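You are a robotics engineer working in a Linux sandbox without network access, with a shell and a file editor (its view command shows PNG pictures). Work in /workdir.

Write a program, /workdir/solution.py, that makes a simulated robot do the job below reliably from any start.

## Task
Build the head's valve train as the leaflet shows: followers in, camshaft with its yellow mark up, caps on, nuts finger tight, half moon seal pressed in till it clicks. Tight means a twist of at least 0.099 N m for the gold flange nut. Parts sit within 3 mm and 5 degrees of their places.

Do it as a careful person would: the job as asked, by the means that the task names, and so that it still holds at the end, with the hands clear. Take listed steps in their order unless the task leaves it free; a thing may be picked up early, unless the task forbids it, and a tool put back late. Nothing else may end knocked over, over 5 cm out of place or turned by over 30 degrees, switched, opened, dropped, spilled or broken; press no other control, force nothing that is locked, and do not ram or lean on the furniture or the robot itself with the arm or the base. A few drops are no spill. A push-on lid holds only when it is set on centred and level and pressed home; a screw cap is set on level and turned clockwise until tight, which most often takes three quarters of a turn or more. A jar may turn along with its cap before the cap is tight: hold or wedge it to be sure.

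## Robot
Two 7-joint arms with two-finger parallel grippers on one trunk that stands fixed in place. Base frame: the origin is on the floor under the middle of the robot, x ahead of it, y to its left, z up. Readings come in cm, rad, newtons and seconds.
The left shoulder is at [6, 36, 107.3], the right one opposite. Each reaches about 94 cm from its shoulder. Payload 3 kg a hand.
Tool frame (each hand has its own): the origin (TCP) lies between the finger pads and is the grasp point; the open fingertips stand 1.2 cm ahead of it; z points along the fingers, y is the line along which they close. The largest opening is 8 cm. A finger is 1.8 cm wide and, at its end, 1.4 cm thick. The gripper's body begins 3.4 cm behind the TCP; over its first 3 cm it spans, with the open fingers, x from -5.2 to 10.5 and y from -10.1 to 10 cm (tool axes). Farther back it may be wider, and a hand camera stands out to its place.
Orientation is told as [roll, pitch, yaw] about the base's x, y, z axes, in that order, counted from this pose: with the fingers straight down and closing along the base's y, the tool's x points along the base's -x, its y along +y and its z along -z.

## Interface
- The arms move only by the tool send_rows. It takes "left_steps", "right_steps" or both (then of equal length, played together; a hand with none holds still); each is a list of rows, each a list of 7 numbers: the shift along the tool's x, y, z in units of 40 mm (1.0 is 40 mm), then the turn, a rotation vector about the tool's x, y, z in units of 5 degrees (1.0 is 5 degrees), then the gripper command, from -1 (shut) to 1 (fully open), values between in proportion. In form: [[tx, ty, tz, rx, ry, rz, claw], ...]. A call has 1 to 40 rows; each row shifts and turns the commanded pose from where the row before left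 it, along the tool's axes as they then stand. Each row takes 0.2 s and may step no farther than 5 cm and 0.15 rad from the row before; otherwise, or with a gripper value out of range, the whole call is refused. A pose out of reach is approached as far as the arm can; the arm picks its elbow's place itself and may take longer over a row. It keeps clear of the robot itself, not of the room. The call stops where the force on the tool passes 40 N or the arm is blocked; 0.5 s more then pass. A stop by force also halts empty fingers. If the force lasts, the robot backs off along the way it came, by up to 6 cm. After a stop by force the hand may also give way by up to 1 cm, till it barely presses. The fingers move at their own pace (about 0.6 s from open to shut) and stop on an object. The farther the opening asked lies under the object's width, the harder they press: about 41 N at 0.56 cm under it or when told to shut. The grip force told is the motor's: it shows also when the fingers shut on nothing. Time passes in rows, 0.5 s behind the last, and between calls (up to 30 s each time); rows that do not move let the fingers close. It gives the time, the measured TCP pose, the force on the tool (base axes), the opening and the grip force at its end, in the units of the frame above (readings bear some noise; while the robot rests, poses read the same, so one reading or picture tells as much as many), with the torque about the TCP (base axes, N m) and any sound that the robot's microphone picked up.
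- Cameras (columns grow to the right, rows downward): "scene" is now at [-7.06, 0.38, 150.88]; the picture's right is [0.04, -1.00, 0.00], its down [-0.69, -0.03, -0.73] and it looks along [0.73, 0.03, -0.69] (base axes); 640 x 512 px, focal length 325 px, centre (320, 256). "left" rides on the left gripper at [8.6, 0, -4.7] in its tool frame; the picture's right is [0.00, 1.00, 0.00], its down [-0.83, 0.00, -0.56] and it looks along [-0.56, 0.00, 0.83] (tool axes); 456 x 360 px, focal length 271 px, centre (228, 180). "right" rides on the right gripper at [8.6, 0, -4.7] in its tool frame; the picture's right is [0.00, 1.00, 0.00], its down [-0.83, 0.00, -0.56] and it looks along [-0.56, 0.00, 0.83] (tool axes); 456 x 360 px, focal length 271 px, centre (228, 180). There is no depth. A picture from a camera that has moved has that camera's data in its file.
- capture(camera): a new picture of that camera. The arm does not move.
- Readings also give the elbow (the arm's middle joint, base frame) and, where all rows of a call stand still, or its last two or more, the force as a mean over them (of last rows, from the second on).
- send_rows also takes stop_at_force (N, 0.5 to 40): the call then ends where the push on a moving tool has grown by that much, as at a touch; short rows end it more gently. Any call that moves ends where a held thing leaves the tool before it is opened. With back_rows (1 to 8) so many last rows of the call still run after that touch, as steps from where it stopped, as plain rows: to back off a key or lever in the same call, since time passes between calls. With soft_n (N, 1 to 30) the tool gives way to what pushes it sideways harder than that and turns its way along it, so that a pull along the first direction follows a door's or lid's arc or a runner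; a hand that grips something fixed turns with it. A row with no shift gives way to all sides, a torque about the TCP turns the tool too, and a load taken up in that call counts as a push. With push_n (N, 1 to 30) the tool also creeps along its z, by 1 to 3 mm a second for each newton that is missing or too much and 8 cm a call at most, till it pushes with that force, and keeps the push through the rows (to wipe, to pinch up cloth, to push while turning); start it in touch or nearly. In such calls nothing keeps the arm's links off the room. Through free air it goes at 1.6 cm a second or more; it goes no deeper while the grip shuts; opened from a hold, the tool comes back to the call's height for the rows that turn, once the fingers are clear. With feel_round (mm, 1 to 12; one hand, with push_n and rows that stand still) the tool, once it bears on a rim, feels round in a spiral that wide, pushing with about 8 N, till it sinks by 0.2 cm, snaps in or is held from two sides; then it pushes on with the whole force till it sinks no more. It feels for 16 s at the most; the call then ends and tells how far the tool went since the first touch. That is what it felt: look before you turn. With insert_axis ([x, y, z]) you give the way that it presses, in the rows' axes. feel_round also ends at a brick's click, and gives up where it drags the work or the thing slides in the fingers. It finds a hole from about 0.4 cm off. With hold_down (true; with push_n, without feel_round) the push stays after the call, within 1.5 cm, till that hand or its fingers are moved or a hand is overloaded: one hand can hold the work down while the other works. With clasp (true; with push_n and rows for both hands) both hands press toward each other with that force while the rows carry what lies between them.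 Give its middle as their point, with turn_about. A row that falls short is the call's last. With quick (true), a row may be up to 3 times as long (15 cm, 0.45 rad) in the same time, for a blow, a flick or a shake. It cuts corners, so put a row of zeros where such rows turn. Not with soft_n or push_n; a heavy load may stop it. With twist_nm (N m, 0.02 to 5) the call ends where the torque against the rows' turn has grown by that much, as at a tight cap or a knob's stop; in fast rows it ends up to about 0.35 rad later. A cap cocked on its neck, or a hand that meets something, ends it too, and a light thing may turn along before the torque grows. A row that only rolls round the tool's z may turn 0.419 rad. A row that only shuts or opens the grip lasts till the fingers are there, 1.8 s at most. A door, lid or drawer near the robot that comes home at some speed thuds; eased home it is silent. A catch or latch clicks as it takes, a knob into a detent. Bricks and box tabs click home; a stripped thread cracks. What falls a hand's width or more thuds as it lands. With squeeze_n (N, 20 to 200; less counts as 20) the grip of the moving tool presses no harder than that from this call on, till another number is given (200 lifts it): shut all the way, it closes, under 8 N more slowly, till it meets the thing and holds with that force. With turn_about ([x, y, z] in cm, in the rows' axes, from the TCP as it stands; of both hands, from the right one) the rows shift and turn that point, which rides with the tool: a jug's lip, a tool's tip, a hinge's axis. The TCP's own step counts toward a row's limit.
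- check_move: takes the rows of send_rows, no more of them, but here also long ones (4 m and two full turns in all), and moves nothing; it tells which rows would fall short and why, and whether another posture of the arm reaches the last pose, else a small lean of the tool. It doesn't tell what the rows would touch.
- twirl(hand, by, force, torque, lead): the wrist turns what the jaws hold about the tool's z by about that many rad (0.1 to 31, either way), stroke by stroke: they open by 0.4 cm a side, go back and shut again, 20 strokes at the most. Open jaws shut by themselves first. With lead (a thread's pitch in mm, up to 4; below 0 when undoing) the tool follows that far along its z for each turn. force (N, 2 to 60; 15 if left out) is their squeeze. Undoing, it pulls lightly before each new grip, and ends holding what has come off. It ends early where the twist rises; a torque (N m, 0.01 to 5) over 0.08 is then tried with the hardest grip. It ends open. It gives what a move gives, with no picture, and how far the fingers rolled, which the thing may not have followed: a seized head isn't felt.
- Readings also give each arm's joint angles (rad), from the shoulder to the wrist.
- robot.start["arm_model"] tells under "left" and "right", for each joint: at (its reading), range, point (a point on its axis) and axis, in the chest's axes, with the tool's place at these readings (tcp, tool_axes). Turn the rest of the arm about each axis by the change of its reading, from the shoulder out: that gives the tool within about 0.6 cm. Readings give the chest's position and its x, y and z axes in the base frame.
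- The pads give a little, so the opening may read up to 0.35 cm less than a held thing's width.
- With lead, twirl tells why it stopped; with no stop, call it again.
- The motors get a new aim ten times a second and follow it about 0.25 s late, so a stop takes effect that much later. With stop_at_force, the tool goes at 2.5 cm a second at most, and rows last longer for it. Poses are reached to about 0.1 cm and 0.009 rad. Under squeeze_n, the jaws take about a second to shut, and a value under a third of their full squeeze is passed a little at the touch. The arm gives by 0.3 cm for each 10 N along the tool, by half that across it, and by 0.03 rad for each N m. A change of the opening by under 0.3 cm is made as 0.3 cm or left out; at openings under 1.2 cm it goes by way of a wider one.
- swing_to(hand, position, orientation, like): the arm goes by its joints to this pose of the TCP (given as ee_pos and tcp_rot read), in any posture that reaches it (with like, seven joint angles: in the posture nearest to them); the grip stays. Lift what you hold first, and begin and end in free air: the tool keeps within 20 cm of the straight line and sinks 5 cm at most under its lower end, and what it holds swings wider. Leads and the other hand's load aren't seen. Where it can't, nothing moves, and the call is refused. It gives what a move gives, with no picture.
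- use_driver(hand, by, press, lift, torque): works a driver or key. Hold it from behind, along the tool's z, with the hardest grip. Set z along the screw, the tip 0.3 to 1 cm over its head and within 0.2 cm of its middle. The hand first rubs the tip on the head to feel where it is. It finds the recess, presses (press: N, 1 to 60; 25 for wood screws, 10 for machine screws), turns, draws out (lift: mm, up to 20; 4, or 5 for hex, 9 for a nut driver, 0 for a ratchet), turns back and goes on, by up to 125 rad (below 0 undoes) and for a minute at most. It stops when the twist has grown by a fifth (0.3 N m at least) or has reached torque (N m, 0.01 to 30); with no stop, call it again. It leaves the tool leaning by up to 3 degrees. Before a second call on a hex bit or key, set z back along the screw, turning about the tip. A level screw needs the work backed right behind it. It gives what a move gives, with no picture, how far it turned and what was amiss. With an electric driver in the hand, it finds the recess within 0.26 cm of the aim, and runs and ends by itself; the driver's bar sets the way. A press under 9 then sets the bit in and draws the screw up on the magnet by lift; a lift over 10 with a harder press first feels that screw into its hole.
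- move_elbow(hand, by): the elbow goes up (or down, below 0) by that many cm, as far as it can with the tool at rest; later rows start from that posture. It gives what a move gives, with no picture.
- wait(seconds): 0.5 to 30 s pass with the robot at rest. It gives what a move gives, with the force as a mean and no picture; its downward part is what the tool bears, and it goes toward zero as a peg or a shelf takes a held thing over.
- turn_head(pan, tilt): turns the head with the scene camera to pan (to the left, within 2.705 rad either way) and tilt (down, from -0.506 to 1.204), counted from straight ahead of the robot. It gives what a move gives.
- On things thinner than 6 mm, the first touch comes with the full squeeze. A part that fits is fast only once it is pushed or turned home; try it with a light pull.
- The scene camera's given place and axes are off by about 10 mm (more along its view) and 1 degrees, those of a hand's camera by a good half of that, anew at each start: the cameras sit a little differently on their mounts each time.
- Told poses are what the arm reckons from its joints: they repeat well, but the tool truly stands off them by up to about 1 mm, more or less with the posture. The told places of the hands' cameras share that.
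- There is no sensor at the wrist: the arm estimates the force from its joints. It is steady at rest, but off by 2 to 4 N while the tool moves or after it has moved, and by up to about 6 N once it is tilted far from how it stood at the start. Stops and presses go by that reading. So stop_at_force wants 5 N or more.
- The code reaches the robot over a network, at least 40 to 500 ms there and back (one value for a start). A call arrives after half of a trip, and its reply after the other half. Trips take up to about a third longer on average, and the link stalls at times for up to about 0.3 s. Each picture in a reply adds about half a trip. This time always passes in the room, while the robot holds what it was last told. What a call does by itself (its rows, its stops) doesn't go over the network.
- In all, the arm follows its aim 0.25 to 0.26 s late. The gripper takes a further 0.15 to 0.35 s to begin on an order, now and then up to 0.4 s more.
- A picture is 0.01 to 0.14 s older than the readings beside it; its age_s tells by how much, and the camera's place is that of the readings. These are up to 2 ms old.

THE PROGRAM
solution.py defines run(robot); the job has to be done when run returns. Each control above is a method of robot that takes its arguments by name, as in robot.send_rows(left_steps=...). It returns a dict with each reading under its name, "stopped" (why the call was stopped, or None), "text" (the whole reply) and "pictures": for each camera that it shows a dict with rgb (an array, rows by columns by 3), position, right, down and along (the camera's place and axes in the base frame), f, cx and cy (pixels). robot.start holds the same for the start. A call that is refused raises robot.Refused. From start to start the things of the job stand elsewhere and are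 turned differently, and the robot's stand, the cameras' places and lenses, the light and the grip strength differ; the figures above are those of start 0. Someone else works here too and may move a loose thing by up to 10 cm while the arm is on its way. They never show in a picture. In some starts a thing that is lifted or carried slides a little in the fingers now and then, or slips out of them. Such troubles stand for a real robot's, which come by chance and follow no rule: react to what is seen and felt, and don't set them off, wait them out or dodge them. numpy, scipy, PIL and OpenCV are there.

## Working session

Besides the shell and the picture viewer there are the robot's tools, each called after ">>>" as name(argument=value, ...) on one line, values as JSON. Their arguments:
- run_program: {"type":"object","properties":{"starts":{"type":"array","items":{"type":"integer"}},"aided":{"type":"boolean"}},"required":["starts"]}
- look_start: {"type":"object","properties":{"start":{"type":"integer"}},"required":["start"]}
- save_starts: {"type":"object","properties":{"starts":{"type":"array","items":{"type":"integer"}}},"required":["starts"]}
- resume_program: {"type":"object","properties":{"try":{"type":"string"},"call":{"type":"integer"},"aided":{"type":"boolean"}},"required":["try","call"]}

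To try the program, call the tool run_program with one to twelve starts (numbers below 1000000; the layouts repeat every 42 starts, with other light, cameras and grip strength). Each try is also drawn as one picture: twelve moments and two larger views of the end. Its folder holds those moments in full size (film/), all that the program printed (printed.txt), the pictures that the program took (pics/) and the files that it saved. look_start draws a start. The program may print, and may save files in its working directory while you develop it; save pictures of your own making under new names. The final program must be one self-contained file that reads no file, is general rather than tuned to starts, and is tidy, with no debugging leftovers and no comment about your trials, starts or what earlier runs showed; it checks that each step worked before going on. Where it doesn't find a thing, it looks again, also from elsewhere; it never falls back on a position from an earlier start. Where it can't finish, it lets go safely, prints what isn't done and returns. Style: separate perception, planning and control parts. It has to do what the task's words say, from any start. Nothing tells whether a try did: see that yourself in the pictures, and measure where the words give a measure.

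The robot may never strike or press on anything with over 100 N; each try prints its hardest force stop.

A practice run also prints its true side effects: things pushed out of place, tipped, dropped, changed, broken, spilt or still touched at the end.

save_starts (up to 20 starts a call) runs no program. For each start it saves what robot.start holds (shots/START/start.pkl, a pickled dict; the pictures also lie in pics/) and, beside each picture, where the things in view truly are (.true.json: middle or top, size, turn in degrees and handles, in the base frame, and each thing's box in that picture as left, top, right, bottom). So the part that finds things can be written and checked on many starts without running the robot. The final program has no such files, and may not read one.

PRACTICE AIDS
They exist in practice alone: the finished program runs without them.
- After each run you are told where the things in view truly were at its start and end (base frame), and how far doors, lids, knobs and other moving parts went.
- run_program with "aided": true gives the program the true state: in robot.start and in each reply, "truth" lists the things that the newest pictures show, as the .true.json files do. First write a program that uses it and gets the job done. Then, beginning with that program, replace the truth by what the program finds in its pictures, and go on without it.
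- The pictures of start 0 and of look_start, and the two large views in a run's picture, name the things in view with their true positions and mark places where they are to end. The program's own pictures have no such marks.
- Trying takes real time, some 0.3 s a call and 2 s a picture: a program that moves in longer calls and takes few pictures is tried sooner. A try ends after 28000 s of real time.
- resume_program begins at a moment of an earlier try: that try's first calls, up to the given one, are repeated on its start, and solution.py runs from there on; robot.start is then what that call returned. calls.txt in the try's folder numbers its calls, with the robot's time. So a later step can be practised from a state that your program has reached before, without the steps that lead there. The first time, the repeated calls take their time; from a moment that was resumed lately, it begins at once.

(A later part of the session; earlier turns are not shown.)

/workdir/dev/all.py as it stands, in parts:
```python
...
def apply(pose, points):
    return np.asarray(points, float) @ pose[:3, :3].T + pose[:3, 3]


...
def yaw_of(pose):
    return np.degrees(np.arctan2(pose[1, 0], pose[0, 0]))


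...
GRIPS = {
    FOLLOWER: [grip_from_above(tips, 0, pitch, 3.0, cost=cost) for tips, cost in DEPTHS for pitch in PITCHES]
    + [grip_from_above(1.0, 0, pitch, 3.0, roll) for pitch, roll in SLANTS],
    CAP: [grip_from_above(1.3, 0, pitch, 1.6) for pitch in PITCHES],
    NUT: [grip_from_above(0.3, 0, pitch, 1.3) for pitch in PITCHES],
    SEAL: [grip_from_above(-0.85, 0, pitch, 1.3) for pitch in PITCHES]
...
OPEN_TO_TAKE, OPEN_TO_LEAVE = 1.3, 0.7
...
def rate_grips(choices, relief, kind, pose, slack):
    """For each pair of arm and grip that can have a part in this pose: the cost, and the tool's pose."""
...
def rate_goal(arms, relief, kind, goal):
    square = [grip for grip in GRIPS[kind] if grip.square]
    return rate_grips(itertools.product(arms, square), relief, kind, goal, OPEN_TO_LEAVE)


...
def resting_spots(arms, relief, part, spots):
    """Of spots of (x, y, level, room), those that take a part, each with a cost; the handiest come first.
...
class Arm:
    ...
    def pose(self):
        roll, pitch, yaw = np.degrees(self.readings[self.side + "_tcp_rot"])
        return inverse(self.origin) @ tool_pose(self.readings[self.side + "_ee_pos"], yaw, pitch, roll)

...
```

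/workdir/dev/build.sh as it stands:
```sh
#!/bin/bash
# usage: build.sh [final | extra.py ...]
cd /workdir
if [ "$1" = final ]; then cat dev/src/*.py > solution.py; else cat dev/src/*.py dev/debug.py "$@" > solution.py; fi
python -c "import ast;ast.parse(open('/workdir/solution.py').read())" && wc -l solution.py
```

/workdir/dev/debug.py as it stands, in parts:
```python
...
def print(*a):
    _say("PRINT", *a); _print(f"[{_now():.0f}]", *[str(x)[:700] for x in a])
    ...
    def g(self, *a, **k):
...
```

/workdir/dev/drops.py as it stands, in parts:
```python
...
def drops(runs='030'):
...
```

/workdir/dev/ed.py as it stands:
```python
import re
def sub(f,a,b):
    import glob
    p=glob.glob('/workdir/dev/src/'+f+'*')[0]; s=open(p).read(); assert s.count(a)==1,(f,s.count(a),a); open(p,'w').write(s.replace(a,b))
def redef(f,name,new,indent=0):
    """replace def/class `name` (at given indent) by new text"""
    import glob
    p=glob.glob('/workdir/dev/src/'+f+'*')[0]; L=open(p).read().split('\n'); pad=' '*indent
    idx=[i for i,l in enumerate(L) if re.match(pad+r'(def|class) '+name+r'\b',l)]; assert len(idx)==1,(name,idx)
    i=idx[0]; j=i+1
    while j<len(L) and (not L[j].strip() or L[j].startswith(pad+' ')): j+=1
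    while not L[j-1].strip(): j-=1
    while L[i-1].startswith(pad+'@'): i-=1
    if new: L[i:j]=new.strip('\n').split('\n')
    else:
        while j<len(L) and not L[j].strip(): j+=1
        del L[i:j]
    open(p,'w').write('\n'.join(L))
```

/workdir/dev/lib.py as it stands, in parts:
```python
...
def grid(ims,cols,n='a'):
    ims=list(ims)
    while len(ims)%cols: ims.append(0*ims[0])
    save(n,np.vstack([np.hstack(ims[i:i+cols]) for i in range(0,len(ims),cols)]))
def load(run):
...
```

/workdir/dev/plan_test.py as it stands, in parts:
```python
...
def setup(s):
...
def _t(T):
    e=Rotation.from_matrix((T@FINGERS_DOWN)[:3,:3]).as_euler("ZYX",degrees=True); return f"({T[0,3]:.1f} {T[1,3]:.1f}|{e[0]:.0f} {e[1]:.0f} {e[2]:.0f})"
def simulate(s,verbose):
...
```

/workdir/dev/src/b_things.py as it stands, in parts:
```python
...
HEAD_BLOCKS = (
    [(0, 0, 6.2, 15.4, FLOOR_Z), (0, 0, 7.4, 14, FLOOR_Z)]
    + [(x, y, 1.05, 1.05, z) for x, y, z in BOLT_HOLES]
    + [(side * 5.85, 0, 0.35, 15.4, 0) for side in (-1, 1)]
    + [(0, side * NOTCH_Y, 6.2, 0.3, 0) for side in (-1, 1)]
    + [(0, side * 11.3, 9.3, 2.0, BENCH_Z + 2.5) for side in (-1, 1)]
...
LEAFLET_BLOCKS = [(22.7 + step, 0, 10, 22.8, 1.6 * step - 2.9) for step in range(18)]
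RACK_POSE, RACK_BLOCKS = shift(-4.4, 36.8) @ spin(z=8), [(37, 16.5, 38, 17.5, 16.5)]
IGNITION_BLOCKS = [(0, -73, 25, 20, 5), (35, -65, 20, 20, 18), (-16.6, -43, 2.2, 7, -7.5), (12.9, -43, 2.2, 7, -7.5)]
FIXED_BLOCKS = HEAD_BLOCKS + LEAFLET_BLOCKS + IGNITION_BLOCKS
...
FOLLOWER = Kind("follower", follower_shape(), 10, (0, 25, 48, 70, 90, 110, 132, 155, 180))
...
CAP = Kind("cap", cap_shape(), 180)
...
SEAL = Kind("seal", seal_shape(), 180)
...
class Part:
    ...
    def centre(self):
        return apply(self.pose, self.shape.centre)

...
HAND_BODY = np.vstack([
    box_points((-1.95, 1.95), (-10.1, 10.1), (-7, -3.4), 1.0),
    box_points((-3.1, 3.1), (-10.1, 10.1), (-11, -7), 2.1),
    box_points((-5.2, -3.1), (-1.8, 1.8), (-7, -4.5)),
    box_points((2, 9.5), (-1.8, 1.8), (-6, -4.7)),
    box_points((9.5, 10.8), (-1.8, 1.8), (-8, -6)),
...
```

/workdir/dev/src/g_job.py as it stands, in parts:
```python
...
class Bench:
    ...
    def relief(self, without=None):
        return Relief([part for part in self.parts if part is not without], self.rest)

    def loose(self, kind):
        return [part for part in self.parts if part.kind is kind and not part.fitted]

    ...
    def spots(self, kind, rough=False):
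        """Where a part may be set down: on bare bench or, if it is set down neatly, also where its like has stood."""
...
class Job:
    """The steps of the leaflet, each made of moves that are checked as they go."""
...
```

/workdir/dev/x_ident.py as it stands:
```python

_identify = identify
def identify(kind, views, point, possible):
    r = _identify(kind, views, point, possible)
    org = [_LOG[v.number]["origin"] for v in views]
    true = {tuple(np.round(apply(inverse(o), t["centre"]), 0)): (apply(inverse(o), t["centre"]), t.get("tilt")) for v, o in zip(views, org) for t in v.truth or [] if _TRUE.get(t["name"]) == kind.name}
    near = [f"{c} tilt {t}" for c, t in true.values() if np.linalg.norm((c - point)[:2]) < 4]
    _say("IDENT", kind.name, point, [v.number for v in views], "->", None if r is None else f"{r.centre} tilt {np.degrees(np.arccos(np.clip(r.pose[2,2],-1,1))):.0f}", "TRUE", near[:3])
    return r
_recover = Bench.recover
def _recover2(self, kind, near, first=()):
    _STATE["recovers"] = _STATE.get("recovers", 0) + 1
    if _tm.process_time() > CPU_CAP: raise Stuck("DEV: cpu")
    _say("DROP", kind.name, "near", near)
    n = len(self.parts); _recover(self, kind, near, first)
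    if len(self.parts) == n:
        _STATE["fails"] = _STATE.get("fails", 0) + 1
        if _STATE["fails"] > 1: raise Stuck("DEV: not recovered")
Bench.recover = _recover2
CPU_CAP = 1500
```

```bash
cd /workdir; (python dev/plan_test.py $(seq 0 2 41) > /tmp/p0.out 2>&1 &) ; timeout 570 python dev/plan_test.py $(seq 1 2 41) > /tmp/p1.out 2>&1; sleep 5; cat /tmp/p0.out /tmp/p1.out | sed 's/ fol.*| sea/ sea/' | cut -c1-120 | sort -n | awk '{printf "%s\n",$0}' | head -50; grep -c XX /tmp/p0.out /tmp/p1.out
```

```text
0 sea r6.0~(6.7 -27.2|178 12 -3)(-16.9 -1.6|120 12 -3)> l0.3[l(-0.0 15.9|0 -0 0)]
1 sea r7.3~(5.9 -25.8|94 -12 -3)(-14.9 5.2|-0 -12 -3)> l0.2[l(-0.0 15.9|0 -0 0)]
2 sea r6.0~(8.4 -26.8|-178 18 -3)(-18.7 -0.7|30 18 -3)> l0.1[l(-0.0 15.9|0 -0 0)]
3 sea r9.5~(7.1 -24.3|91 -18 -6)(-15.4 4.5|-30 -18 -6)> l0.1[l(-0.0 15.9|0 -0 0)]
4 sea r9.8~(6.4 -24.3|93 -18 -6)(-17.7 -0.8|-30 -18 -6)> l0.2[l(-0.0 15.9|0 -0 0)]
5 sea r4.6> l0.1[l(-0.0 15.9|0 -0 0)]
6 sea r14.2~(8.4 -25.1|176 12 -15)(-17.8 -2.2|54 12 -15)> l0.6[l(-0.0 15.9|0 -0 0)]
7 sea r6.4~(5.1 -26.3|89 -12 -3)(-15.4 -3.2|-0 -12 -3)> l0.2[l(-0.0 15.9|0 -0 0)]
8 sea r17.4~(8.8 -24.2|170 12 -18)(-17.1 -1.9|46 12 -18)> l0.2[l(-0.0 15.9|0 -0 0)]
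9 sea r11.6~(7.9 -25.5|-179 12 -12)(-18.2 4.2|60 12 -12)> l0.1[l(-0.0 15.9|0 -0 0)]
10 sea r6.1~(7.8 -27.1|180 12 -3)(-19.2 -0.5|30 12 -3)> l0.1[l(-0.0 15.9|0 -0 0)]
11 sea r11.1~(10.4 -25.5|-177 18 -9)(-18.3 -3.3|30 18 -9)> l0.5[l(-0.0 15.9|0 -0 0)]
12 sea XX
13 sea r9.8~(8.0 -26.0|176 12 -9)(-17.3 -1.8|60 12 -9)> l0.2[l(-0.0 15.9|0 -0 0)]
14 sea r11.3~(7.7 -25.9|-175 12 -9)(-17.9 -3.4|36 12 -9)> l1.3[l(-0.0 15.9|0 -0 0)]
15 sea r3.7> l0.2[l(-0.0 15.9|0 -0 0)]
16 sea r0.7[r(-0.0 15.9|0 -0 0)]
17 sea r7.3~(5.5 -25.9|93 -12 -3)(-16.7 -2.8|-30 -12 -3)> l0.2[l(-0.0 15.9|0 -0 0)]
18 sea r6.4~(5.9 -26.4|86 -6 -3)(-16.6 -2.4|-0 -6 -3)> l0.2[l(-0.0 15.9|0 -0 0)]
19 sea r7.9~(5.7 -25.1|95 -18 -3)(-15.6 1.2|-30 -18 -3)> l0.2[l(-0.0 15.9|0 -0 0)]
20 sea r13.8~(9.3 -24.9|-16 -18 9)(-15.0 21.8|166 -18 9)> r0.3[r(-0.0 15.9|0 -0 0)]
21 sea r13.1~(10.3 -24.7|176 18 -12)(-18.4 3.7|54 18 -12)> l0.1[l(-0.0 15.9|0 -0 0)]
22 sea r5.9~(7.6 -26.9|179 18 -3)(-17.6 -0.3|120 18 -3)> l0.3[l(-0.0 15.9|0 -0 0)]
23 sea r17.6~(8.8 -24.5|170 12 -18)(-17.1 5.6|46 12 -18)> l0.1[l(-0.0 15.9|0 -0 0)]
24 sea r4.1> l0.3[l(-0.0 15.9|0 -0 0)]
25 sea r9.4~(6.3 -24.6|91 -18 -6)(-16.9 -1.8|-30 -18 -6)> l0.2[l(-0.0 15.9|0 -0 0)]
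26 sea r20.2~(9.0 -23.0|166 12 -21)(-16.0 5.4|106 12 -21)> l0.3[l(-0.0 15.9|0 -0 0)]
27 sea r7.4~(7.6 -27.0|174 12 -6)(-18.5 4.9|30 12 -6)> l0.1[l(-0.0 15.9|0 -0 0)]
28 sea r9.8~(8.0 -26.2|7 -12 6)(-18.2 18.5|126 -12 6)> l0.6[l(-0.0 15.9|0 -0 0)]
29 sea r4.8> l0.1[l(-0.0 15.9|0 -0 0)]
30 sea r4.2> l0.1[l(-0.0 15.9|0 -0 0)]
31 sea r6.1~(8.5 -27.0|-179 18 -3)(-19.0 -2.9|30 18 -3)> l0.1[l(-0.0 15.9|0 -0 0)]
32 sea r4.5> l0.3[l(-0.0 15.9|0 -0 0)]
33 sea r7.6~(8.2 -26.5|-179 12 -6)(-18.4 -1.8|30 12 -6)> l0.1[l(-0.0 15.9|0 -0 0)]
34 sea r7.2~(6.9 -26.4|-179 12 -6)(-18.5 1.3|30 12 -6)> l0.1[l(-0.0 15.9|0 -0 0)]
35 sea r8.3~(8.3 -26.3|-179 12 -6)(-17.1 1.0|120 12 -6)> l0.3[l(-0.0 15.9|0 -0 0)]
36 sea r7.4~(8.0 -26.6|179 12 -6)(-18.4 -2.4|30 12 -6)> l0.1[l(-0.0 15.9|0 -0 0)]
37 sea r6.9~(6.2 -25.9|89 -12 -3)(-17.1 -0.5|-30 -12 -3)> l0.2[l(-0.0 15.9|0 -0 0)]
39 sea r6.3~(6.0 -25.7|89 -12 -3)(-15.0 -2.2|-30 -12 -3)> l0.3[l(-0.0 15.9|0 -0 0)]
41 sea r6.8~(5.8 -26.4|88 -6 -3)(-16.8 0.3|-30 -6 -3)> l0.6[l(-0.0 15.9|0 -0 0)]
/tmp/p0.out:1
/tmp/p1.out:0
```

```bash
cd /workdir; tail -3 /tmp/p0.out | sed 's/ fol.*| sea/ sea/' | cut -c1-150; grep '^12 ' /tmp/p0.out | cut -c1-700; cat > /tmp/t10.py <<'EOF'
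__name__='x'
exec(open('/workdir/dev/plan_test.py').read())
job,o=setup(12); b=job.bench; print(job.seal.pose[:3,3],yaw_of(job.seal.pose), [p.centre.round(1) for p in b.loose(CAP)])
b.parts=[p for p in b.parts if p.kind is FOLLOWER and 0]+[job.seal]
for blocks in (4,2):
    FIXED_BLOCKS[:]=HEAD_BLOCKS+LEAFLET_BLOCKS+IGNITION_BLOCKS[:blocks]
    r=rate_grips(itertools.product(job.arms,GRIPS[SEAL]),b.relief(job.seal),SEAL,job.seal.pose,OPEN_TO_TAKE)
    print(blocks,len(r),[(a.side,round(c,1),_t(t),g.width) for (a,g),(c,t) in sorted(r.items(),key=lambda i:i[1][0])[:4]])
EOF
python /tmp/t10.py
```

```text
36 sea r7.4~(8.0 -26.6|179 12 -6)(-18.4 -2.4|30 12 -6)> l0.1[l(-0.0 15.9|0 -0 0)]
38 sea r9.2~(8.0 -26.5|-5 -12 6)(-20.8 -14.5|120 -12 6)> l0.2[l(-0.0 15.9|0 -0 0)]
40 sea r7.7~(7.7 -26.6|177 12 -6)(-18.4 -1.8|30 12 -6)> l0.5[l(-0.0 15.9|0 -0 0)]
12 fol r0.6 l2.5> r1.6 l3.4> r2.4d1.3 l5.2d1.7 l2.6d1.3 l0.7 | cam l3.3 | cap r0.5 r2.3 r1.7 | nut r0.1[r0/240] r1.0[r-20/60] r1.2[l0/240] l2.8[l-10/120] r0.0[r0/240] r0.3[r-10/120] | sea XX
[ 10.718 -25.138  -9.47 ] 4.969740728110307 [array([ -4.9, -26.5, -10.2]), array([ -0.3, -26.1, -10.2]), array([  4.3, -25.7, -10.2])]
4 16 [('right', np.float64(3.9), '(10.7 -25.1|-175 24 -6)', 1.3), ('right', np.float64(4.0), '(10.7 -25.1|5 -24 6)', 1.3), ('right', np.float64(4.2), '(10.7 -25.1|11 -24 3)', 1.3), ('right', np.float64(4.7), '(10.7 -25.1|11 -24 6)', 1.3)]
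2 36 [('right', np.float64(3.9), '(10.7 -25.1|-175 24 -6)', 1.3), ('right', np.float64(4.0), '(10.7 -25.1|5 -24 6)', 1.3), ('right', np.float64(4.2), '(10.7 -25.1|11 -24 3)', 1.3), ('right', np.float64(4.7), '(10.7 -25.1|11 -24 6)', 1.3)]
```

```bash
cd /workdir; cat > /tmp/t10.py <<'EOF'
__name__='x'
exec(open('/workdir/dev/plan_test.py').read())
_pl=Job.plan
def pl(self,parts,goal):
    if parts[0].kind is SEAL:
        b=self.bench; p=parts[0]; rel=b.relief(p)
        print('leaves',len(rate_goal(self.arms,rel,SEAL,goal)))
        for sq in (True,False):
            t=rate_grips(itertools.product(self.arms,[g for g in GRIPS[SEAL] if g.square==sq]),rel,SEAL,p.pose,OPEN_TO_TAKE); print(sq,[(a.side,round(c,1),_t(x)) for (a,g),(c,x) in sorted(t.items(),key=lambda i:i[1][0])[:5]])
        print(len(resting_spots(self.arms,rel,p,b.spots(SEAL))))
    return _pl(self,parts,goal)
Job.plan=pl
simulate(12,False)
EOF
python /tmp/t10.py | cut -c1-400
```

```text
leaves 16
True []
False []
60
12 fol r0.6 l2.5> r1.6 l3.4> r2.4d1.3 l5.2d1.7 l2.6d1.3 l0.7 | cam l3.3 | cap r0.5 r2.3 r1.7 | nut r0.1[r0/240] r1.0[r-20/60] r1.2[l0/240] l2.8[l-10/120] r0.0[r0/240] r0.3[r-10/120] | sea XX
```

```bash
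cd /workdir; cat > /tmp/t10.py <<'EOF'
__name__='x'
exec(open('/workdir/dev/plan_test.py').read())
_pl=Job.plan
def pl(self,parts,goal):
    if parts[0].kind is SEAL:
        b=self.bench; p=parts[0]
        FIXED_BLOCKS[:]=HEAD_BLOCKS+LEAFLET_BLOCKS+IGNITION_BLOCKS[:2]; rel=b.relief(p)
        t=rate_grips(itertools.product(self.arms,GRIPS[SEAL]),rel,SEAL,p.pose,OPEN_TO_TAKE)
        for (a,g),(c,x) in sorted(t.items(),key=lambda i:i[1][0])[:8]:
            P=apply(x,HAND_BODY); q=P[(P[:,1]<-35.5)&(P[:,0]>10.3)]; q=q[np.argsort(q[:,2])[:2]]
            print(a.side,round(c,1),_t(x),q.round(1).tolist())
    return _pl(self,parts,goal)
Job.plan=pl
simulate(12,False)
EOF
python /tmp/t10.py | cut -c1-200; cat > /tmp/v1.py <<'EOF'
exec(open('/workdir/dev/drops.py').read())
L=load('033_start47'); V=L['V']; L2=load('033_start62')
grid([255*(v.rgb/255)**.7 for v in (V[104],V[105],L2['V'][113],L2['V'][120])],2)
EOF
python /tmp/v1.py
```

```text
right 7.9 (10.7 -25.1|-9 -18 15) [[10.7, -35.9, -7.7], [10.4, -36.1, -6.8]]
right 8.0 (10.7 -25.1|171 18 -15) [[10.7, -35.9, -7.7], [10.4, -36.1, -6.8]]
right 8.6 (10.7 -25.1|5 -24 21) [[10.9, -35.8, -9.7], [11.8, -35.7, -9.3]]
right 0.1 (-17.2 4.9|30 0 0) []
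right 0.1 (-17.4 4.7|30 0 0) []
right 0.1 (-17.2 4.9|30 -5 0) []
right 0.1 (-17.2 4.9|30 5 0) []
right 0.1 (-17.4 4.7|30 -5 0) []
right 0.1 (-17.4 4.7|30 5 0) []
right 0.2 (-17.2 4.9|30 8 0) []
right 0.2 (-17.4 4.7|30 8 0) []
12 fol r0.6 l2.5> r1.6 l3.4> r2.4d1.3 l5.2d1.7 l2.6d1.3 l0.7 | cam l3.3 | cap r0.5 r2.3 r1.7 | nut r0.1[r0/240] r1.0[r-20/60] r1.2[l0/240] l2.8[l-10/120] r0.0[r0/240] r0.3[r-10/120] | sea r17.1~(10.7 
```

View /workdir/view/a.png

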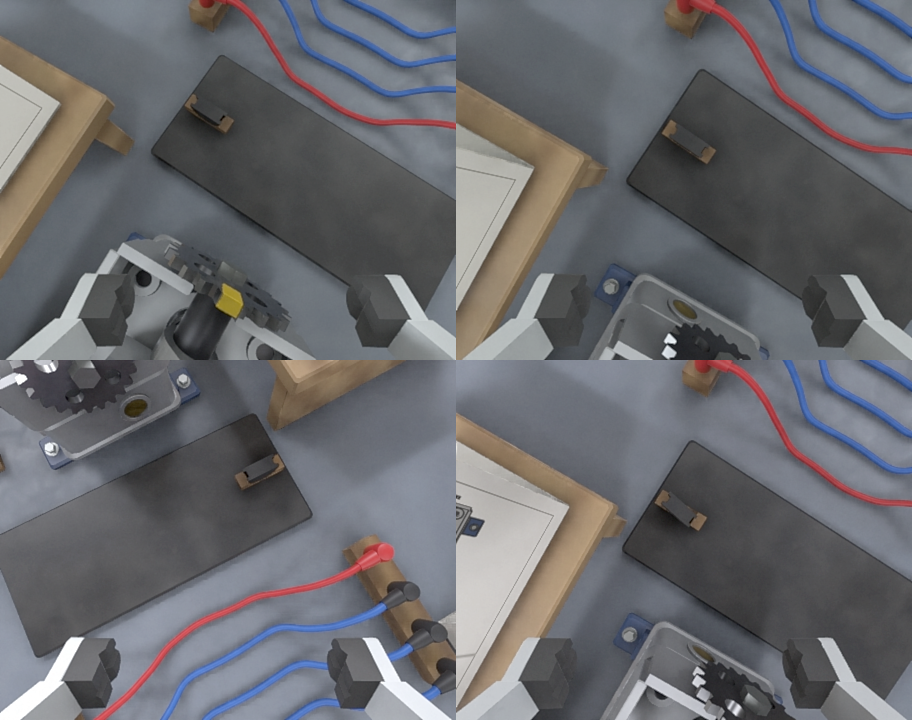

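```bash
cd /workdir; python - <<'EOF'
exec(open('/workdir/dev/ed.py').read())
sub('b_','IGNITION_BLOCKS = [(0, -73, 25, 20, 5), (35, -65, 20, 20, 18), (-16.6, -43, 2.2, 7, -7.5), (12.9, -43, 2.2, 7, -7.5)]','IGNITION_BLOCKS = [(0, -73, 25, 20, 5), (35, -65, 20, 20, 18), (-17.2, -43, 1.5, 6.5, -7.5), (13.5, -43, 1.5, 6.5, -7.5)]')
EOF
python dev/plan_test.py 12 | sed 's/ fol.*| sea/ sea/'; dev/build.sh dev/x_ident.py
```

```text
12 sea r17.1~(10.7 -25.1|171 18 -15)(-17.3 4.8|106 18 -15)> l0.3[l(-0.0 15.9|0 -0 0)]
2169 solution.py
```

>>> run_program(starts=[54,50,65,68,63,58,70,49,53,56,82,44], aided=true)

```text
start 54: the program ran to its end; ended at 2092 s after 993 calls; force stops 0; side effects: none; picture: runs/034_start54/film.png
truly, at the start (base frame, cm): cam follower middle [62.4, 27.2, 74.3], turned -93.0 degrees; cam follower middle [62.0, 21.0, 74.3], turned -93.0 degrees; cam follower middle [68.3, 26.9, 74.3], turned -93.0 degrees; cam follower middle [68.0, 20.7, 74.3], turned -93.0 degrees; cam follower middle [74.3, 26.5, 74.3], turned -93.0 degrees; cam follower middle [74.0, 20.3, 74.3], turned -93.0 degrees; new camshaft middle [64.6, -0.4, 76.2], turned -84.0 degrees; cam cap middle [74.6, -27.5, 73.8], turned 5.0 degrees; cam cap middle [79.2, -27.1, 73.8], turned 5.0 degrees; cam cap middle [83.8, -26.7, 73.8], turned 5.0 degrees; gold flange nut middle [65.0, -23.9, 73.3], turned -85.0 degrees; gold flange nut middle [65.5, -28.4, 73.3], turned -85.0 degrees; gold flange nut middle [65.9, -32.9, 73.3], turned -85.0 degrees; gold flange nut middle [69.6, -23.5, 73.3], turned -85.0 degrees; gold flange nut middle [70.0, -28.0, 73.3], turned -85.0 degrees; gold flange nut middle [70.5, -32.5, 73.3], turned -85.0 degrees
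truly, at the end (base frame, cm): cam follower middle [79.5, -3.7, 81.0], turned -61.0 degrees; cam follower middle [79.5, -13.3, 81.0], turned -58.0 degrees; cam follower middle [79.5, 5.9, 81.0], turned -101.0 degrees; cam follower middle [79.5, -7.9, 81.0], turned 147.0 degrees; cam follower middle [79.5, 1.7, 81.0], turned 135.0 degrees; cam follower middle [79.5, 11.3, 81.0], turned -141.0 degrees; new camshaft middle [79.5, -2.4, 84.1], turned -90.0 degrees; cam cap middle [74.6, -27.5, 73.8], turned 5.0 degrees; cam cap middle [79.2, -27.1, 73.8], turned 5.0 degrees; cam cap middle [83.8, -26.7, 73.8], turned 5.0 degrees; gold flange nut middle [65.9, -32.9, 73.3], turned -85.0 degrees; gold flange nut middle [70.5, -32.5, 73.3], turned -85.0 degrees; half moon seal middle [90.2, -26.0, 73.7], turned -85.0 degrees; black boot middle [62.3, -49.5, 74.6], turned -90.0 degrees
[559] the part left the fingers
[669] something is in the way at the camshaft
[888] the camshaft's mark is not up
[988] the camshaft's mark is not up
[1088] the camshaft's mark is not up
[1188] the camshaft's mark is not up
[1288] the camshaft's mark is not up
[1388] the camshaft's mark is not up
[1488] the camshaft's mark is not up
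[1587] the camshaft's mark is not up
[1687] the camshaft's mark is not up
[1786] the camshaft's mark is not up
[1886] the camshaft's mark is not up
[1986] the camshaft's mark is not up
[2085] the camshaft's mark is not up
[2085] stopped: gave up on a camshaft
[2092] not done: 1 x camshaft
[2092] not done: 3 x cap
[2092] not done: 6 x nut
[2092] not done: 1 x seal

start 50: the program ran to its end; ended at 2360 s after 743 calls; force stops 0; side effects: none; picture: runs/034_start50/film.png
truly, at the start (base frame, cm): cam follower middle [67.2, 25.0, 74.3], turned -85.0 degrees; cam follower middle [67.6, 18.8, 74.3], turned -85.0 degrees; cam follower middle [73.1, 25.5, 74.3], turned -85.0 degrees; cam follower middle [73.6, 19.3, 74.3], turned -85.0 degrees; cam follower middle [79.1, 25.9, 74.3], turned -85.0 degrees; cam follower middle [79.6, 19.7, 74.3], turned -85.0 degrees; new camshaft middle [64.3, -1.3, 76.2], turned -89.0 degrees; cam cap middle [72.7, -26.5, 73.8], turned 4.0 degrees; cam cap middle [77.3, -26.1, 73.8], turned 4.0 degrees; cam cap middle [81.8, -25.8, 73.8], turned 4.0 degrees; gold flange nut middle [63.2, -22.6, 73.3], turned -86.0 degrees; gold flange nut middle [63.5, -27.1, 73.3], turned -86.0 degrees; gold flange nut middle [63.8, -31.6, 73.3], turned -86.0 degrees; gold flange nut middle [67.8, -22.3, 73.3], turned -86.0 degrees; gold flange nut middle [68.1, -26.8, 73.3], turned -86.0 degrees; gold flange nut middle [68.4, -31.3, 73.3], turned -86.0 degrees
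truly, at the end (base frame, cm): cam follower middle [79.5, -13.3, 81.0], turned -1.0 degrees; cam follower middle [79.5, -3.7, 81.0], turned -81.0 degrees; cam follower middle [79.5, 11.3, 81.0], turned -143.0 degrees; cam follower middle [79.5, 5.9, 81.0], turned 129.0 degrees; cam follower middle [79.5, 1.7, 81.0], turned -103.0 degrees; new camshaft middle [79.5, -2.3, 84.0], turned -90.0 degrees; cam cap middle [79.5, -1.0, 85.1], turned -90.0 degrees; cam cap middle [79.5, 8.6, 85.1], turned -90.0 degrees; cam cap middle [79.5, -10.6, 85.1], turned -90.0 degrees; gold flange nut middle [81.9, 8.6, 86.6], turned -102.0 degrees; gold flange nut middle [77.1, 8.6, 86.6], turned 26.0 degrees; half moon seal middle [79.5, 14.2, 83.2], turned 90.0 degrees; black boot middle [62.3, -49.5, 74.6], turned -90.0 degrees

start 65: the program ran to its end; ended at 2261 s after 771 calls; force stops 0; side effects: none; picture: runs/034_start65/film.png
truly, at the start (base frame, cm): cam follower middle [64.8, 26.5, 74.3], turned -91.0 degrees; cam follower middle [64.7, 20.3, 74.3], turned -91.0 degrees; cam follower middle [70.8, 26.4, 74.3], turned -91.0 degrees; cam follower middle [70.7, 20.2, 74.3], turned -91.0 degrees; cam follower middle [76.8, 26.3, 74.3], turned -91.0 degrees; cam follower middle [76.7, 20.1, 74.3], turned -91.0 degrees; new camshaft middle [64.4, 0.2, 76.2], turned -89.0 degrees; cam cap middle [72.7, -26.6, 73.8], turned 4.0 degrees; cam cap middle [77.3, -26.3, 73.8], turned 4.0 degrees; cam cap middle [81.9, -25.9, 73.8], turned 4.0 degrees; gold flange nut middle [63.2, -22.8, 73.3], turned -86.0 degrees; gold flange nut middle [63.6, -27.3, 73.3], turned -86.0 degrees; gold flange nut middle [63.9, -31.8, 73.3], turned -86.0 degrees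; gold flange nut middle [67.8, -22.5, 73.3], turned -86.0 degrees; gold flange nut middle [68.2, -27.0, 73.3], turned -86.0 degrees; gold flange nut middle [68.5, -31.5, 73.3], turned -86.0 degrees
truly, at the end (base frame, cm): cam follower middle [79.5, 11.3, 81.0], turned -105.0 degrees; new camshaft middle [79.5, -2.4, 84.0], turned -90.0 degrees; cam cap middle [79.5, 8.6, 85.1], turned -90.0 degrees; cam cap middle [79.5, -10.5, 85.1], turned -90.0 degrees; half moon seal middle [79.5, 14.2, 83.2], turned 89.0 degrees; black boot middle [62.3, -49.5, 74.6], turned -90.0 degrees
[1006] the fingers did not get the nut properly

start 68: the program ran to its end; ended at 3368 s after 797 calls; force stops 0; side effects: none; picture: runs/034_start68/film.png
truly, at the start (base frame, cm): cam follower middle [66.3, 26.3, 74.3], turned -91.0 degrees; cam follower middle [66.2, 20.1, 74.3], turned -91.0 degrees; cam follower middle [72.3, 26.2, 74.3], turned -91.0 degrees; cam follower middle [72.2, 20.0, 74.3], turned -91.0 degrees; cam follower middle [78.3, 26.0, 74.3], turned -91.0 degrees; cam follower middle [78.2, 19.8, 74.3], turned -91.0 degrees; new camshaft middle [65.5, 0.0, 76.2], turned -89.0 degrees; cam cap middle [72.8, -24.0, 73.8], turned 0.0 degrees; cam cap middle [77.4, -24.0, 73.8], turned 0.0 degrees; cam cap middle [82.0, -24.0, 73.8], turned 0.0 degrees; gold flange nut middle [63.6, -19.5, 73.3], turned -90.0 degrees; gold flange nut middle [63.6, -24.0, 73.3], turned -90.0 degrees; gold flange nut middle [63.6, -28.5, 73.3], turned -90.0 degrees; gold flange nut middle [68.2, -19.5, 73.3], turned -90.0 degrees; gold flange nut middle [68.2, -24.0, 73.3], turned -90.0 degrees; gold flange nut middle [68.2, -28.5, 73.3], turned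 -90.0 degrees
truly, at the end (base frame, cm): new camshaft middle [79.5, -2.5, 84.0], turned -90.0 degrees; cam cap middle [79.5, -1.0, 85.1], turned -90.0 degrees; cam cap middle [79.5, 8.6, 85.1], turned -90.0 degrees; cam cap middle [82.0, -24.0, 73.8], turned 0.0 degrees; half moon seal middle [88.5, -24.0, 73.7], turned -90.0 degrees; black boot middle [62.3, -49.5, 74.6], turned -90.0 degrees
[770] no way to bring the cap to its place
[819] no way to bring the cap to its place
[2097] no way to bring the cap to its place
[2126] no way to bring the cap to its place
[3331] stopped: DEV: not recovered
[3368] not done: 1 x cap
[3368] not done: 6 x nut
[3368] not done: 1 x seal

start 63: the program ran to its end; ended at 2190 s after 744 calls; force stops 1, the hardest at 43 N; side effects: none; picture: runs/034_start63/film.png
truly, at the start (base frame, cm): cam follower middle [62.8, 26.4, 74.3], turned -89.0 degrees; cam follower middle [63.0, 20.2, 74.3], turned -89.0 degrees; cam follower middle [68.8, 26.5, 74.3], turned -89.0 degrees; cam follower middle [69.0, 20.4, 74.3], turned -89.0 degrees; cam follower middle [74.8, 26.7, 74.3], turned -89.0 degrees; cam follower middle [75.0, 20.5, 74.3], turned -89.0 degrees; new camshaft middle [63.6, -1.4, 76.2], turned -82.0 degrees; cam cap middle [74.1, -26.3, 73.8], turned 2.0 degrees; cam cap middle [78.7, -26.1, 73.8], turned 2.0 degrees; cam cap middle [83.3, -26.0, 73.8], turned 2.0 degrees; gold flange nut middle [64.8, -22.1, 73.3], turned -88.0 degrees; gold flange nut middle [64.9, -26.6, 73.3], turned -88.0 degrees; gold flange nut middle [65.1, -31.1, 73.3], turned -88.0 degrees; gold flange nut middle [69.4, -22.0, 73.3], turned -88.0 degrees; gold flange nut middle [69.5, -26.5, 73.3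], turned -88.0 degrees; gold flange nut middle [69.7, -30.9, 73.3], turned -88.0 degrees
truly, at the end (base frame, cm): cam follower middle [79.5, -13.3, 81.0], turned -53.0 degrees; cam follower middle [79.5, 5.9, 81.0], turned -90.0 degrees; cam follower middle [79.5, -3.7, 81.0], turned -49.0 degrees; cam follower middle [79.5, 11.3, 81.0], turned 134.0 degrees; cam follower middle [79.5, 1.7, 81.0], turned -125.0 degrees; new camshaft middle [79.5, -2.4, 84.0], turned -90.0 degrees; cam cap middle [79.5, -1.0, 85.1], turned -90.0 degrees; cam cap middle [79.5, 8.6, 85.1], turned -90.0 degrees; cam cap middle [79.5, -10.6, 85.1], turned -90.0 degrees; gold flange nut middle [81.9, 8.6, 86.6], turned 138.0 degrees; gold flange nut middle [77.1, 8.6, 86.6], turned 26.0 degrees; half moon seal middle [79.5, 14.2, 83.2], turned 89.0 degrees; black boot middle [62.3, -49.5, 74.6], turned -90.0 degrees

start 58: the program ran to its end; ended at 2438 s after 722 calls; force stops 0; side effects: none; picture: runs/034_start58/film.png
truly, at the start (base frame, cm): cam follower middle [57.7, -10.5, 74.3], turned -78.0 degrees; cam follower middle [59.0, -16.6, 74.3], turned -78.0 degrees; cam follower middle [63.6, -9.3, 74.3], turned -78.0 degrees; cam follower middle [64.9, -15.3, 74.3], turned -78.0 degrees; cam follower middle [69.5, -8.0, 74.3], turned -78.0 degrees; cam follower middle [70.7, -14.1, 74.3], turned -78.0 degrees; new camshaft middle [49.5, -37.4, 76.2], turned -95.0 degrees; cam cap middle [56.5, -61.8, 73.8], turned -1.0 degrees; cam cap middle [61.1, -61.8, 73.8], turned -1.0 degrees; cam cap middle [65.7, -61.9, 73.8], turned -1.0 degrees; gold flange nut middle [47.4, -57.1, 73.3], turned -91.0 degrees; gold flange nut middle [47.3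, -61.6, 73.3], turned -91.0 degrees; gold flange nut middle [47.2, -66.1, 73.3], turned -91.0 degrees; gold flange nut middle [52.0, -57.2, 73.3], turned -91.0 degrees; gold flange nut middle [51.9, -61.7, 73.3], turned -91.0 degrees; gold flange nut middle [51.8, -66.2, 73.3], turned -91.0 degrees
truly, at the end (base frame, cm): cam follower middle [64.5, -48.3, 81.0], turned 123.0 degrees; cam follower middle [64.5, -33.3, 81.0], turned -84.0 degrees; cam follower middle [64.5, -38.7, 81.0], turned -115.0 degrees; cam follower middle [64.5, -23.7, 81.0], turned 126.0 degrees; new camshaft middle [64.5, -37.5, 84.0], turned -90.0 degrees; cam cap middle [64.5, -45.6, 85.1], turned -90.0 degrees; cam cap middle [64.5, -26.4, 85.1], turned -89.0 degrees; cam cap middle [64.5, -36.0, 85.1], turned -89.0 degrees; gold flange nut middle [62.1, -45.6, 86.6], turned -31.0 degrees; gold flange nut middle [66.9, -45.6, 86.6], turned -41.0 degrees; half moon seal middle [64.5, -20.8, 83.2], turned -89.0 degrees; red ignition lead middle [62.6, -72.1, 73.8]; blue ignition lead middle [62.6, -75.8, 73.8]; blue ignition lead middle [62.6, -79.6, 73.8]; blue ignition lead middle [62.6, -83.4, 73.8]; black boot middle [47.3, -84.5, 74.6], turned -90.0 degrees
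[494] the left arm was stopped on its way: stopped in row 26 (left hand): the arm was blocked; the commanded pose is now the measured one
[650] the left arm was stopped on its way: stopped in row 23 (left hand): the arm was blocked (hand on something outside); the commanded pose is now the measured one
[678] the left arm was stopped on its way: stopped in row 8 (left hand): the arm was blocked (hand on something outside); the commanded pose is now the measured one
[705] the right arm falls short
[757] something is in the way at the follower

start 70: the program ran to its end; ended at 2119 s after 751 calls; force stops 1, the hardest at 44 N; side effects: none; picture: runs/034_start70/film.png
truly, at the start (base frame, cm): cam follower middle [68.3, 15.1, 74.3], turned -87.0 degrees; cam follower middle [68.6, 8.9, 74.3], turned -87.0 degrees; cam follower middle [74.3, 15.5, 74.3], turned -87.0 degrees; cam follower middle [74.6, 9.3, 74.3], turned -87.0 degrees; cam follower middle [80.3, 15.8, 74.3], turned -87.0 degrees; cam follower middle [80.6, 9.6, 74.3], turned -87.0 degrees; new camshaft middle [64.2, -11.7, 76.2], turned -89.0 degrees; cam cap middle [71.8, -37.4, 73.8], turned 1.0 degrees; cam cap middle [76.4, -37.3, 73.8], turned 1.0 degrees; cam cap middle [81.0, -37.3, 73.8], turned 1.0 degrees; gold flange nut middle [62.5, -33.1, 73.3], turned -89.0 degrees; gold flange nut middle [62.6, -37.6, 73.3], turned -89.0 degrees; gold flange nut middle [62.7, -42.1, 73.3], turned -89.0 degrees; gold flange nut middle [67.1, -33.0, 73.3], turned -89.0 degrees; gold flange nut middle [67.2, -37.5, 73.3], turned -89.0 degrees; gold flange nut middle [67.3, -42.0, 73.3], turned -89.0 degrees
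truly, at the end (base frame, cm): cam follower middle [79.5, -13.7, 81.0], turned -3.0 degrees; cam follower middle [79.5, -4.1, 81.0], turned 37.0 degrees; cam follower middle [79.5, 1.3, 81.0], turned -105.0 degrees; new camshaft middle [79.5, -12.3, 84.0], turned -90.0 degrees; cam cap middle [79.5, -11.0, 85.1], turned -91.0 degrees; cam cap middle [79.5, -1.4, 85.1], turned -90.0 degrees; cam cap middle [79.5, -20.6, 85.1], turned -90.0 degrees; gold flange nut middle [81.9, -1.4, 86.6], turned 20.0 degrees; gold flange nut middle [77.1, -1.4, 86.6], turned -152.0 degrees; half moon seal middle [79.5, 4.2, 83.2], turned 90.0 degrees; black boot middle [62.3, -59.5, 74.6], turned -90.0 degrees; black boot middle [62.3, -55.7, 74.6], turned -90.0 degrees; black boot middle [62.3, -51.9, 74.6], turned -90.0 degrees; red boot middle [62.3, -48.1, 74.6], turned -90.0 degrees; blue ignition lead middle [77.6, -58.4, 73.8]
[494] the part left the fingers
[1825] the nut is not where it was

start 49: the program ran to its end; ended at 2236 s after 727 calls; force stops 0; side effects: none; picture: runs/034_start49/film.png
truly, at the start (base frame, cm): cam follower middle [64.3, 35.8, 74.3], turned -86.0 degrees; cam follower middle [64.7, 29.6, 74.3], turned -86.0 degrees; cam follower middle [70.3, 36.2, 74.3], turned -86.0 degrees; cam follower middle [70.7, 30.0, 74.3], turned -86.0 degrees; cam follower middle [76.3, 36.6, 74.3], turned -86.0 degrees; cam follower middle [76.7, 30.4, 74.3], turned -86.0 degrees; new camshaft middle [64.1, 7.4, 76.2], turned -87.0 degrees; cam cap middle [68.9, -17.1, 73.8], turned -1.0 degrees; cam cap middle [73.5, -17.2, 73.8], turned -1.0 degrees; cam cap middle [78.1, -17.2, 73.8], turned -1.0 degrees; gold flange nut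 middle [59.8, -12.5, 73.3], turned -91.0 degrees; gold flange nut middle [59.7, -17.0, 73.3], turned -91.0 degrees; gold flange nut middle [59.7, -21.5, 73.3], turned -91.0 degrees; gold flange nut middle [64.4, -12.6, 73.3], turned -91.0 degrees; gold flange nut middle [64.3, -17.1, 73.3], turned -91.0 degrees; gold flange nut middle [64.3, -21.6, 73.3], turned -91.0 degrees
truly, at the end (base frame, cm): cam follower middle [79.5, 21.3, 81.0], turned -113.0 degrees; new camshaft middle [79.5, 7.7, 84.0], turned -90.0 degrees; cam cap middle [79.5, 18.6, 85.1], turned 91.0 degrees; cam cap middle [79.5, 9.0, 85.1], turned -90.0 degrees; gold flange nut middle [77.1, 18.6, 86.6], turned -97.0 degrees; gold flange nut middle [81.9, 18.6, 86.6], turned -90.0 degrees; half moon seal middle [79.5, 24.2, 83.2], turned 90.0 degrees
[296] the part left the fingers
[812] the cap is not where it was

start 53: the program ran to its end; ended at 2072 s after 697 calls; force stops 1, the hardest at 41 N; side effects: none; picture: runs/034_start53/film.png
truly, at the start (base frame, cm): cam follower middle [67.3, 15.8, 74.3], turned -96.0 degrees; cam follower middle [66.6, 9.7, 74.3], turned -96.0 degrees; cam follower middle [73.2, 15.2, 74.3], turned -96.0 degrees; cam follower middle [72.6, 9.0, 74.3], turned -96.0 degrees; cam follower middle [79.2, 14.5, 74.3], turned -96.0 degrees; cam follower middle [78.5, 8.4, 74.3], turned -96.0 degrees; new camshaft middle [63.0, -12.6, 76.2], turned -86.0 degrees; cam cap middle [74.4, -37.3, 73.8], turned 3.0 degrees; cam cap middle [78.9, -37.1, 73.8], turned 3.0 degrees; cam cap middle [83.5, -36.8, 73.8], turned 3.0 degrees; gold flange nut middle [64.9, -33.2, 73.3], turned -87.0 degrees; gold flange nut middle [65.2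, -37.7, 73.3], turned -87.0 degrees; gold flange nut middle [65.4, -42.2, 73.3], turned -87.0 degrees; gold flange nut middle [69.5, -33.0, 73.3], turned -87.0 degrees; gold flange nut middle [69.8, -37.5, 73.3], turned -87.0 degrees; gold flange nut middle [70.0, -42.0, 73.3], turned -87.0 degrees
truly, at the end (base frame, cm): cam follower middle [79.5, 1.3, 81.0], turned -113.0 degrees; new camshaft middle [79.5, -12.4, 84.0], turned -90.0 degrees; cam cap middle [79.5, -11.0, 85.1], turned -90.0 degrees; cam cap middle [79.5, -1.4, 85.1], turned -89.0 degrees; cam cap middle [79.5, -20.6, 85.1], turned -90.0 degrees; gold flange nut middle [81.9, -1.4, 86.6], turned 14.0 degrees; gold flange nut middle [77.1, -1.4, 86.6], turned -96.0 degrees; half moon seal middle [79.5, 4.2, 83.2], turned 91.0 degrees; black boot middle [62.3, -59.5, 74.6], turned -90.0 degrees; black boot middle [62.3, -55.7, 74.6], turned -90.0 degrees; black boot middle [62.3, -51.9, 74.6], turned -90.0 degrees

start 56: the program ran to its end; ended at 2735 s after 827 calls; force stops 1, the hardest at 43 N; side effects: none; picture: runs/034_start56/film.png
truly, at the start (base frame, cm): cam follower middle [72.2, 17.0, 74.3], turned -103.0 degrees; cam follower middle [70.8, 11.0, 74.3], turned -103.0 degrees; cam follower middle [78.0, 15.7, 74.3], turned -103.0 degrees; cam follower middle [76.6, 9.6, 74.3], turned -103.0 degrees; cam follower middle [83.9, 14.3, 74.3], turned -103.0 degrees; cam follower middle [82.5, 8.3, 74.3], turned -103.0 degrees; new camshaft middle [61.7, -12.8, 76.2], turned -91.0 degrees; cam cap middle [71.5, -36.8, 73.8], turned 0.0 degrees; cam cap middle [76.1, -36.8, 73.8], turned 0.0 degrees; cam cap middle [80.7, -36.9, 73.8], turned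 0.0 degrees; gold flange nut middle [62.3, -32.2, 73.3], turned -90.0 degrees; gold flange nut middle [62.3, -36.7, 73.3], turned -90.0 degrees; gold flange nut middle [62.2, -41.2, 73.3], turned -90.0 degrees; gold flange nut middle [66.9, -32.3, 73.3], turned -90.0 degrees; gold flange nut middle [66.9, -36.8, 73.3], turned -90.0 degrees; gold flange nut middle [66.8, -41.3, 73.3], turned -90.0 degrees
truly, at the end (base frame, cm): cam follower middle [79.5, -13.7, 81.0], turned 141.0 degrees; cam follower middle [79.5, -8.3, 81.0], turned -151.0 degrees; cam follower middle [79.5, -4.1, 81.0], turned -31.0 degrees; cam follower middle [79.5, 1.3, 81.0], turned 167.0 degrees; new camshaft middle [79.5, -12.4, 84.0], turned -90.0 degrees; cam cap middle [79.5, -11.0, 85.1], turned -90.0 degrees; cam cap middle [79.5, -20.5, 85.1], turned -90.0 degrees; cam cap middle [79.5, -1.4, 85.1], turned -90.0 degrees; gold flange nut middle [81.9, -1.4, 86.6], turned 19.0 degrees; gold flange nut middle [77.1, -1.4, 86.6], turned -152.0 degrees; half moon seal middle [79.5, 4.2, 83.2], turned 89.0 degrees; black boot middle [62.3, -59.5, 74.6], turned -90.0 degrees; black boot middle [62.3, -55.7, 74.6], turned -90.0 degrees; black boot middle [62.3, -51.9, 74.6], turned -90.0 degrees; blue ignition lead middle [77.6, -58.4, 73.8]; red boot middle [62.3, -48.1, 74.6], turned -90.0 degrees
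[379] the part left the fingers
[628] the part left the fingers
[860] the left arm was stopped on its way: stopped in row 37 (left hand): the arm was blocked; the commanded pose is now the measured one
[1234] the part left the fingers

start 82: the program ran to its end; ended at 1963 s after 698 calls; force stops 0; side effects: none; picture: runs/034_start82/film.png
truly, at the start (base frame, cm): cam follower middle [66.3, 16.4, 74.3], turned -93.0 degrees; cam follower middle [66.0, 10.2, 74.3], turned -93.0 degrees; cam follower middle [72.3, 16.1, 74.3], turned -93.0 degrees; cam follower middle [72.0, 9.9, 74.3], turned -93.0 degrees; cam follower middle [78.3, 15.8, 74.3], turned -93.0 degrees; cam follower middle [78.0, 9.6, 74.3], turned -93.0 degrees; new camshaft middle [62.9, -11.0, 76.2], turned -84.0 degrees; cam cap middle [71.7, -36.8, 73.8], turned -3.0 degrees; cam cap middle [76.2, -37.0, 73.8], turned -3.0 degrees; cam cap middle [80.8, -37.3, 73.8], turned -3.0 degrees; gold flange nut middle [62.7, -31.8, 73.3], turned -93.0 degrees; gold flange nut middle [62.5, -36.3, 73.3], turned -93.0 degrees; gold flange nut middle [62.2, -40.8, 73.3], turned -93.0 degrees; gold flange nut middle [67.3, -32.0, 73.3], turned -93.0 degrees; gold flange nut middle [67.1, -36.5, 73.3], turned -93.0 degrees; gold flange nut middle [66.8, -41.0, 73.3], turned -93.0 degrees
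truly, at the end (base frame, cm): cam follower middle [79.5, -8.3, 81.0], turned -87.0 degrees; cam follower middle [79.5, -13.7, 81.0], turned 20.0 degrees; cam follower middle [79.5, -4.1, 81.0], turned -60.0 degrees; cam follower middle [79.5, 1.3, 81.0], turned -120.0 degrees; new camshaft middle [79.5, -12.3, 84.0], turned -90.0 degrees; cam cap middle [79.5, -11.0, 85.1], turned -90.0 degrees; cam cap middle [79.5, -1.4, 85.1], turned -90.0 degrees; cam cap middle [79.5, -20.6, 85.1], turned -91.0 degrees; gold flange nut middle [81.9, -1.4, 86.6], turned 18.0 degrees; gold flange nut middle [77.1, -1.4, 86.6], turned -152.0 degrees; half moon seal middle [79.5, 4.2, 83.2], turned 89.0 degrees; black boot middle [62.3, -59.5, 74.6], turned -90.0 degrees; black boot middle [62.3, -55.7, 74.6], turned -90.0 degrees; black boot middle [62.3, -51.9, 74.6], turned -90.0 degrees; blue ignition lead middle [77.6, -58.4, 73.8]
[666] the part left the fingers

start 44: the program ran to its end; ended at 2204 s after 734 calls; force stops 0; side effects: none; picture: runs/034_start44/film.png
truly, at the start (base frame, cm): cam follower middle [68.7, 26.8, 74.3], turned -84.0 degrees; cam follower middle [69.4, 20.7, 74.3], turned -84.0 degrees; cam follower middle [74.7, 27.5, 74.3], turned -84.0 degrees; cam follower middle [75.3, 21.3, 74.3], turned -84.0 degrees; cam follower middle [80.6, 28.1, 74.3], turned -84.0 degrees; cam follower middle [81.3, 22.0, 74.3], turned -84.0 degrees; new camshaft middle [62.7, -0.1, 76.2], turned -90.0 degrees; cam cap middle [72.2, -28.3, 73.8], turned 2.0 degrees; cam cap middle [76.8, -28.2, 73.8], turned 2.0 degrees; cam cap middle [81.4, -28.0, 73.8], turned 2.0 degrees; gold flange nut middle [62.8, -24.1, 73.3], turned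 -88.0 degrees; gold flange nut middle [63.0, -28.6, 73.3], turned -88.0 degrees; gold flange nut middle [63.1, -33.1, 73.3], turned -88.0 degrees; gold flange nut middle [67.4, -24.0, 73.3], turned -88.0 degrees; gold flange nut middle [67.6, -28.5, 73.3], turned -88.0 degrees; gold flange nut middle [67.7, -33.0, 73.3], turned -88.0 degrees
truly, at the end (base frame, cm): cam follower middle [79.5, -7.9, 81.0], turned -125.0 degrees; cam follower middle [79.5, -13.3, 81.0], turned 0.0 degrees; cam follower middle [79.5, 5.9, 81.0], turned 119.0 degrees; cam follower middle [79.5, -3.7, 81.0], turned -128.0 degrees; cam follower middle [79.5, 11.3, 81.0], turned 109.0 degrees; cam follower middle [79.5, 1.7, 81.0], turned -112.0 degrees; new camshaft middle [79.5, -2.4, 84.0], turned -90.0 degrees; cam cap middle [79.5, -1.0, 85.1], turned -91.0 degrees; cam cap middle [79.5, -10.6, 85.1], turned -90.0 degrees; cam cap middle [79.5, 8.6, 85.1], turned -89.0 degrees; half moon seal middle [79.5, 14.2, 83.2], turned 90.0 degrees; black boot middle [62.3, -49.5, 74.6], turned -90.0 degrees
```

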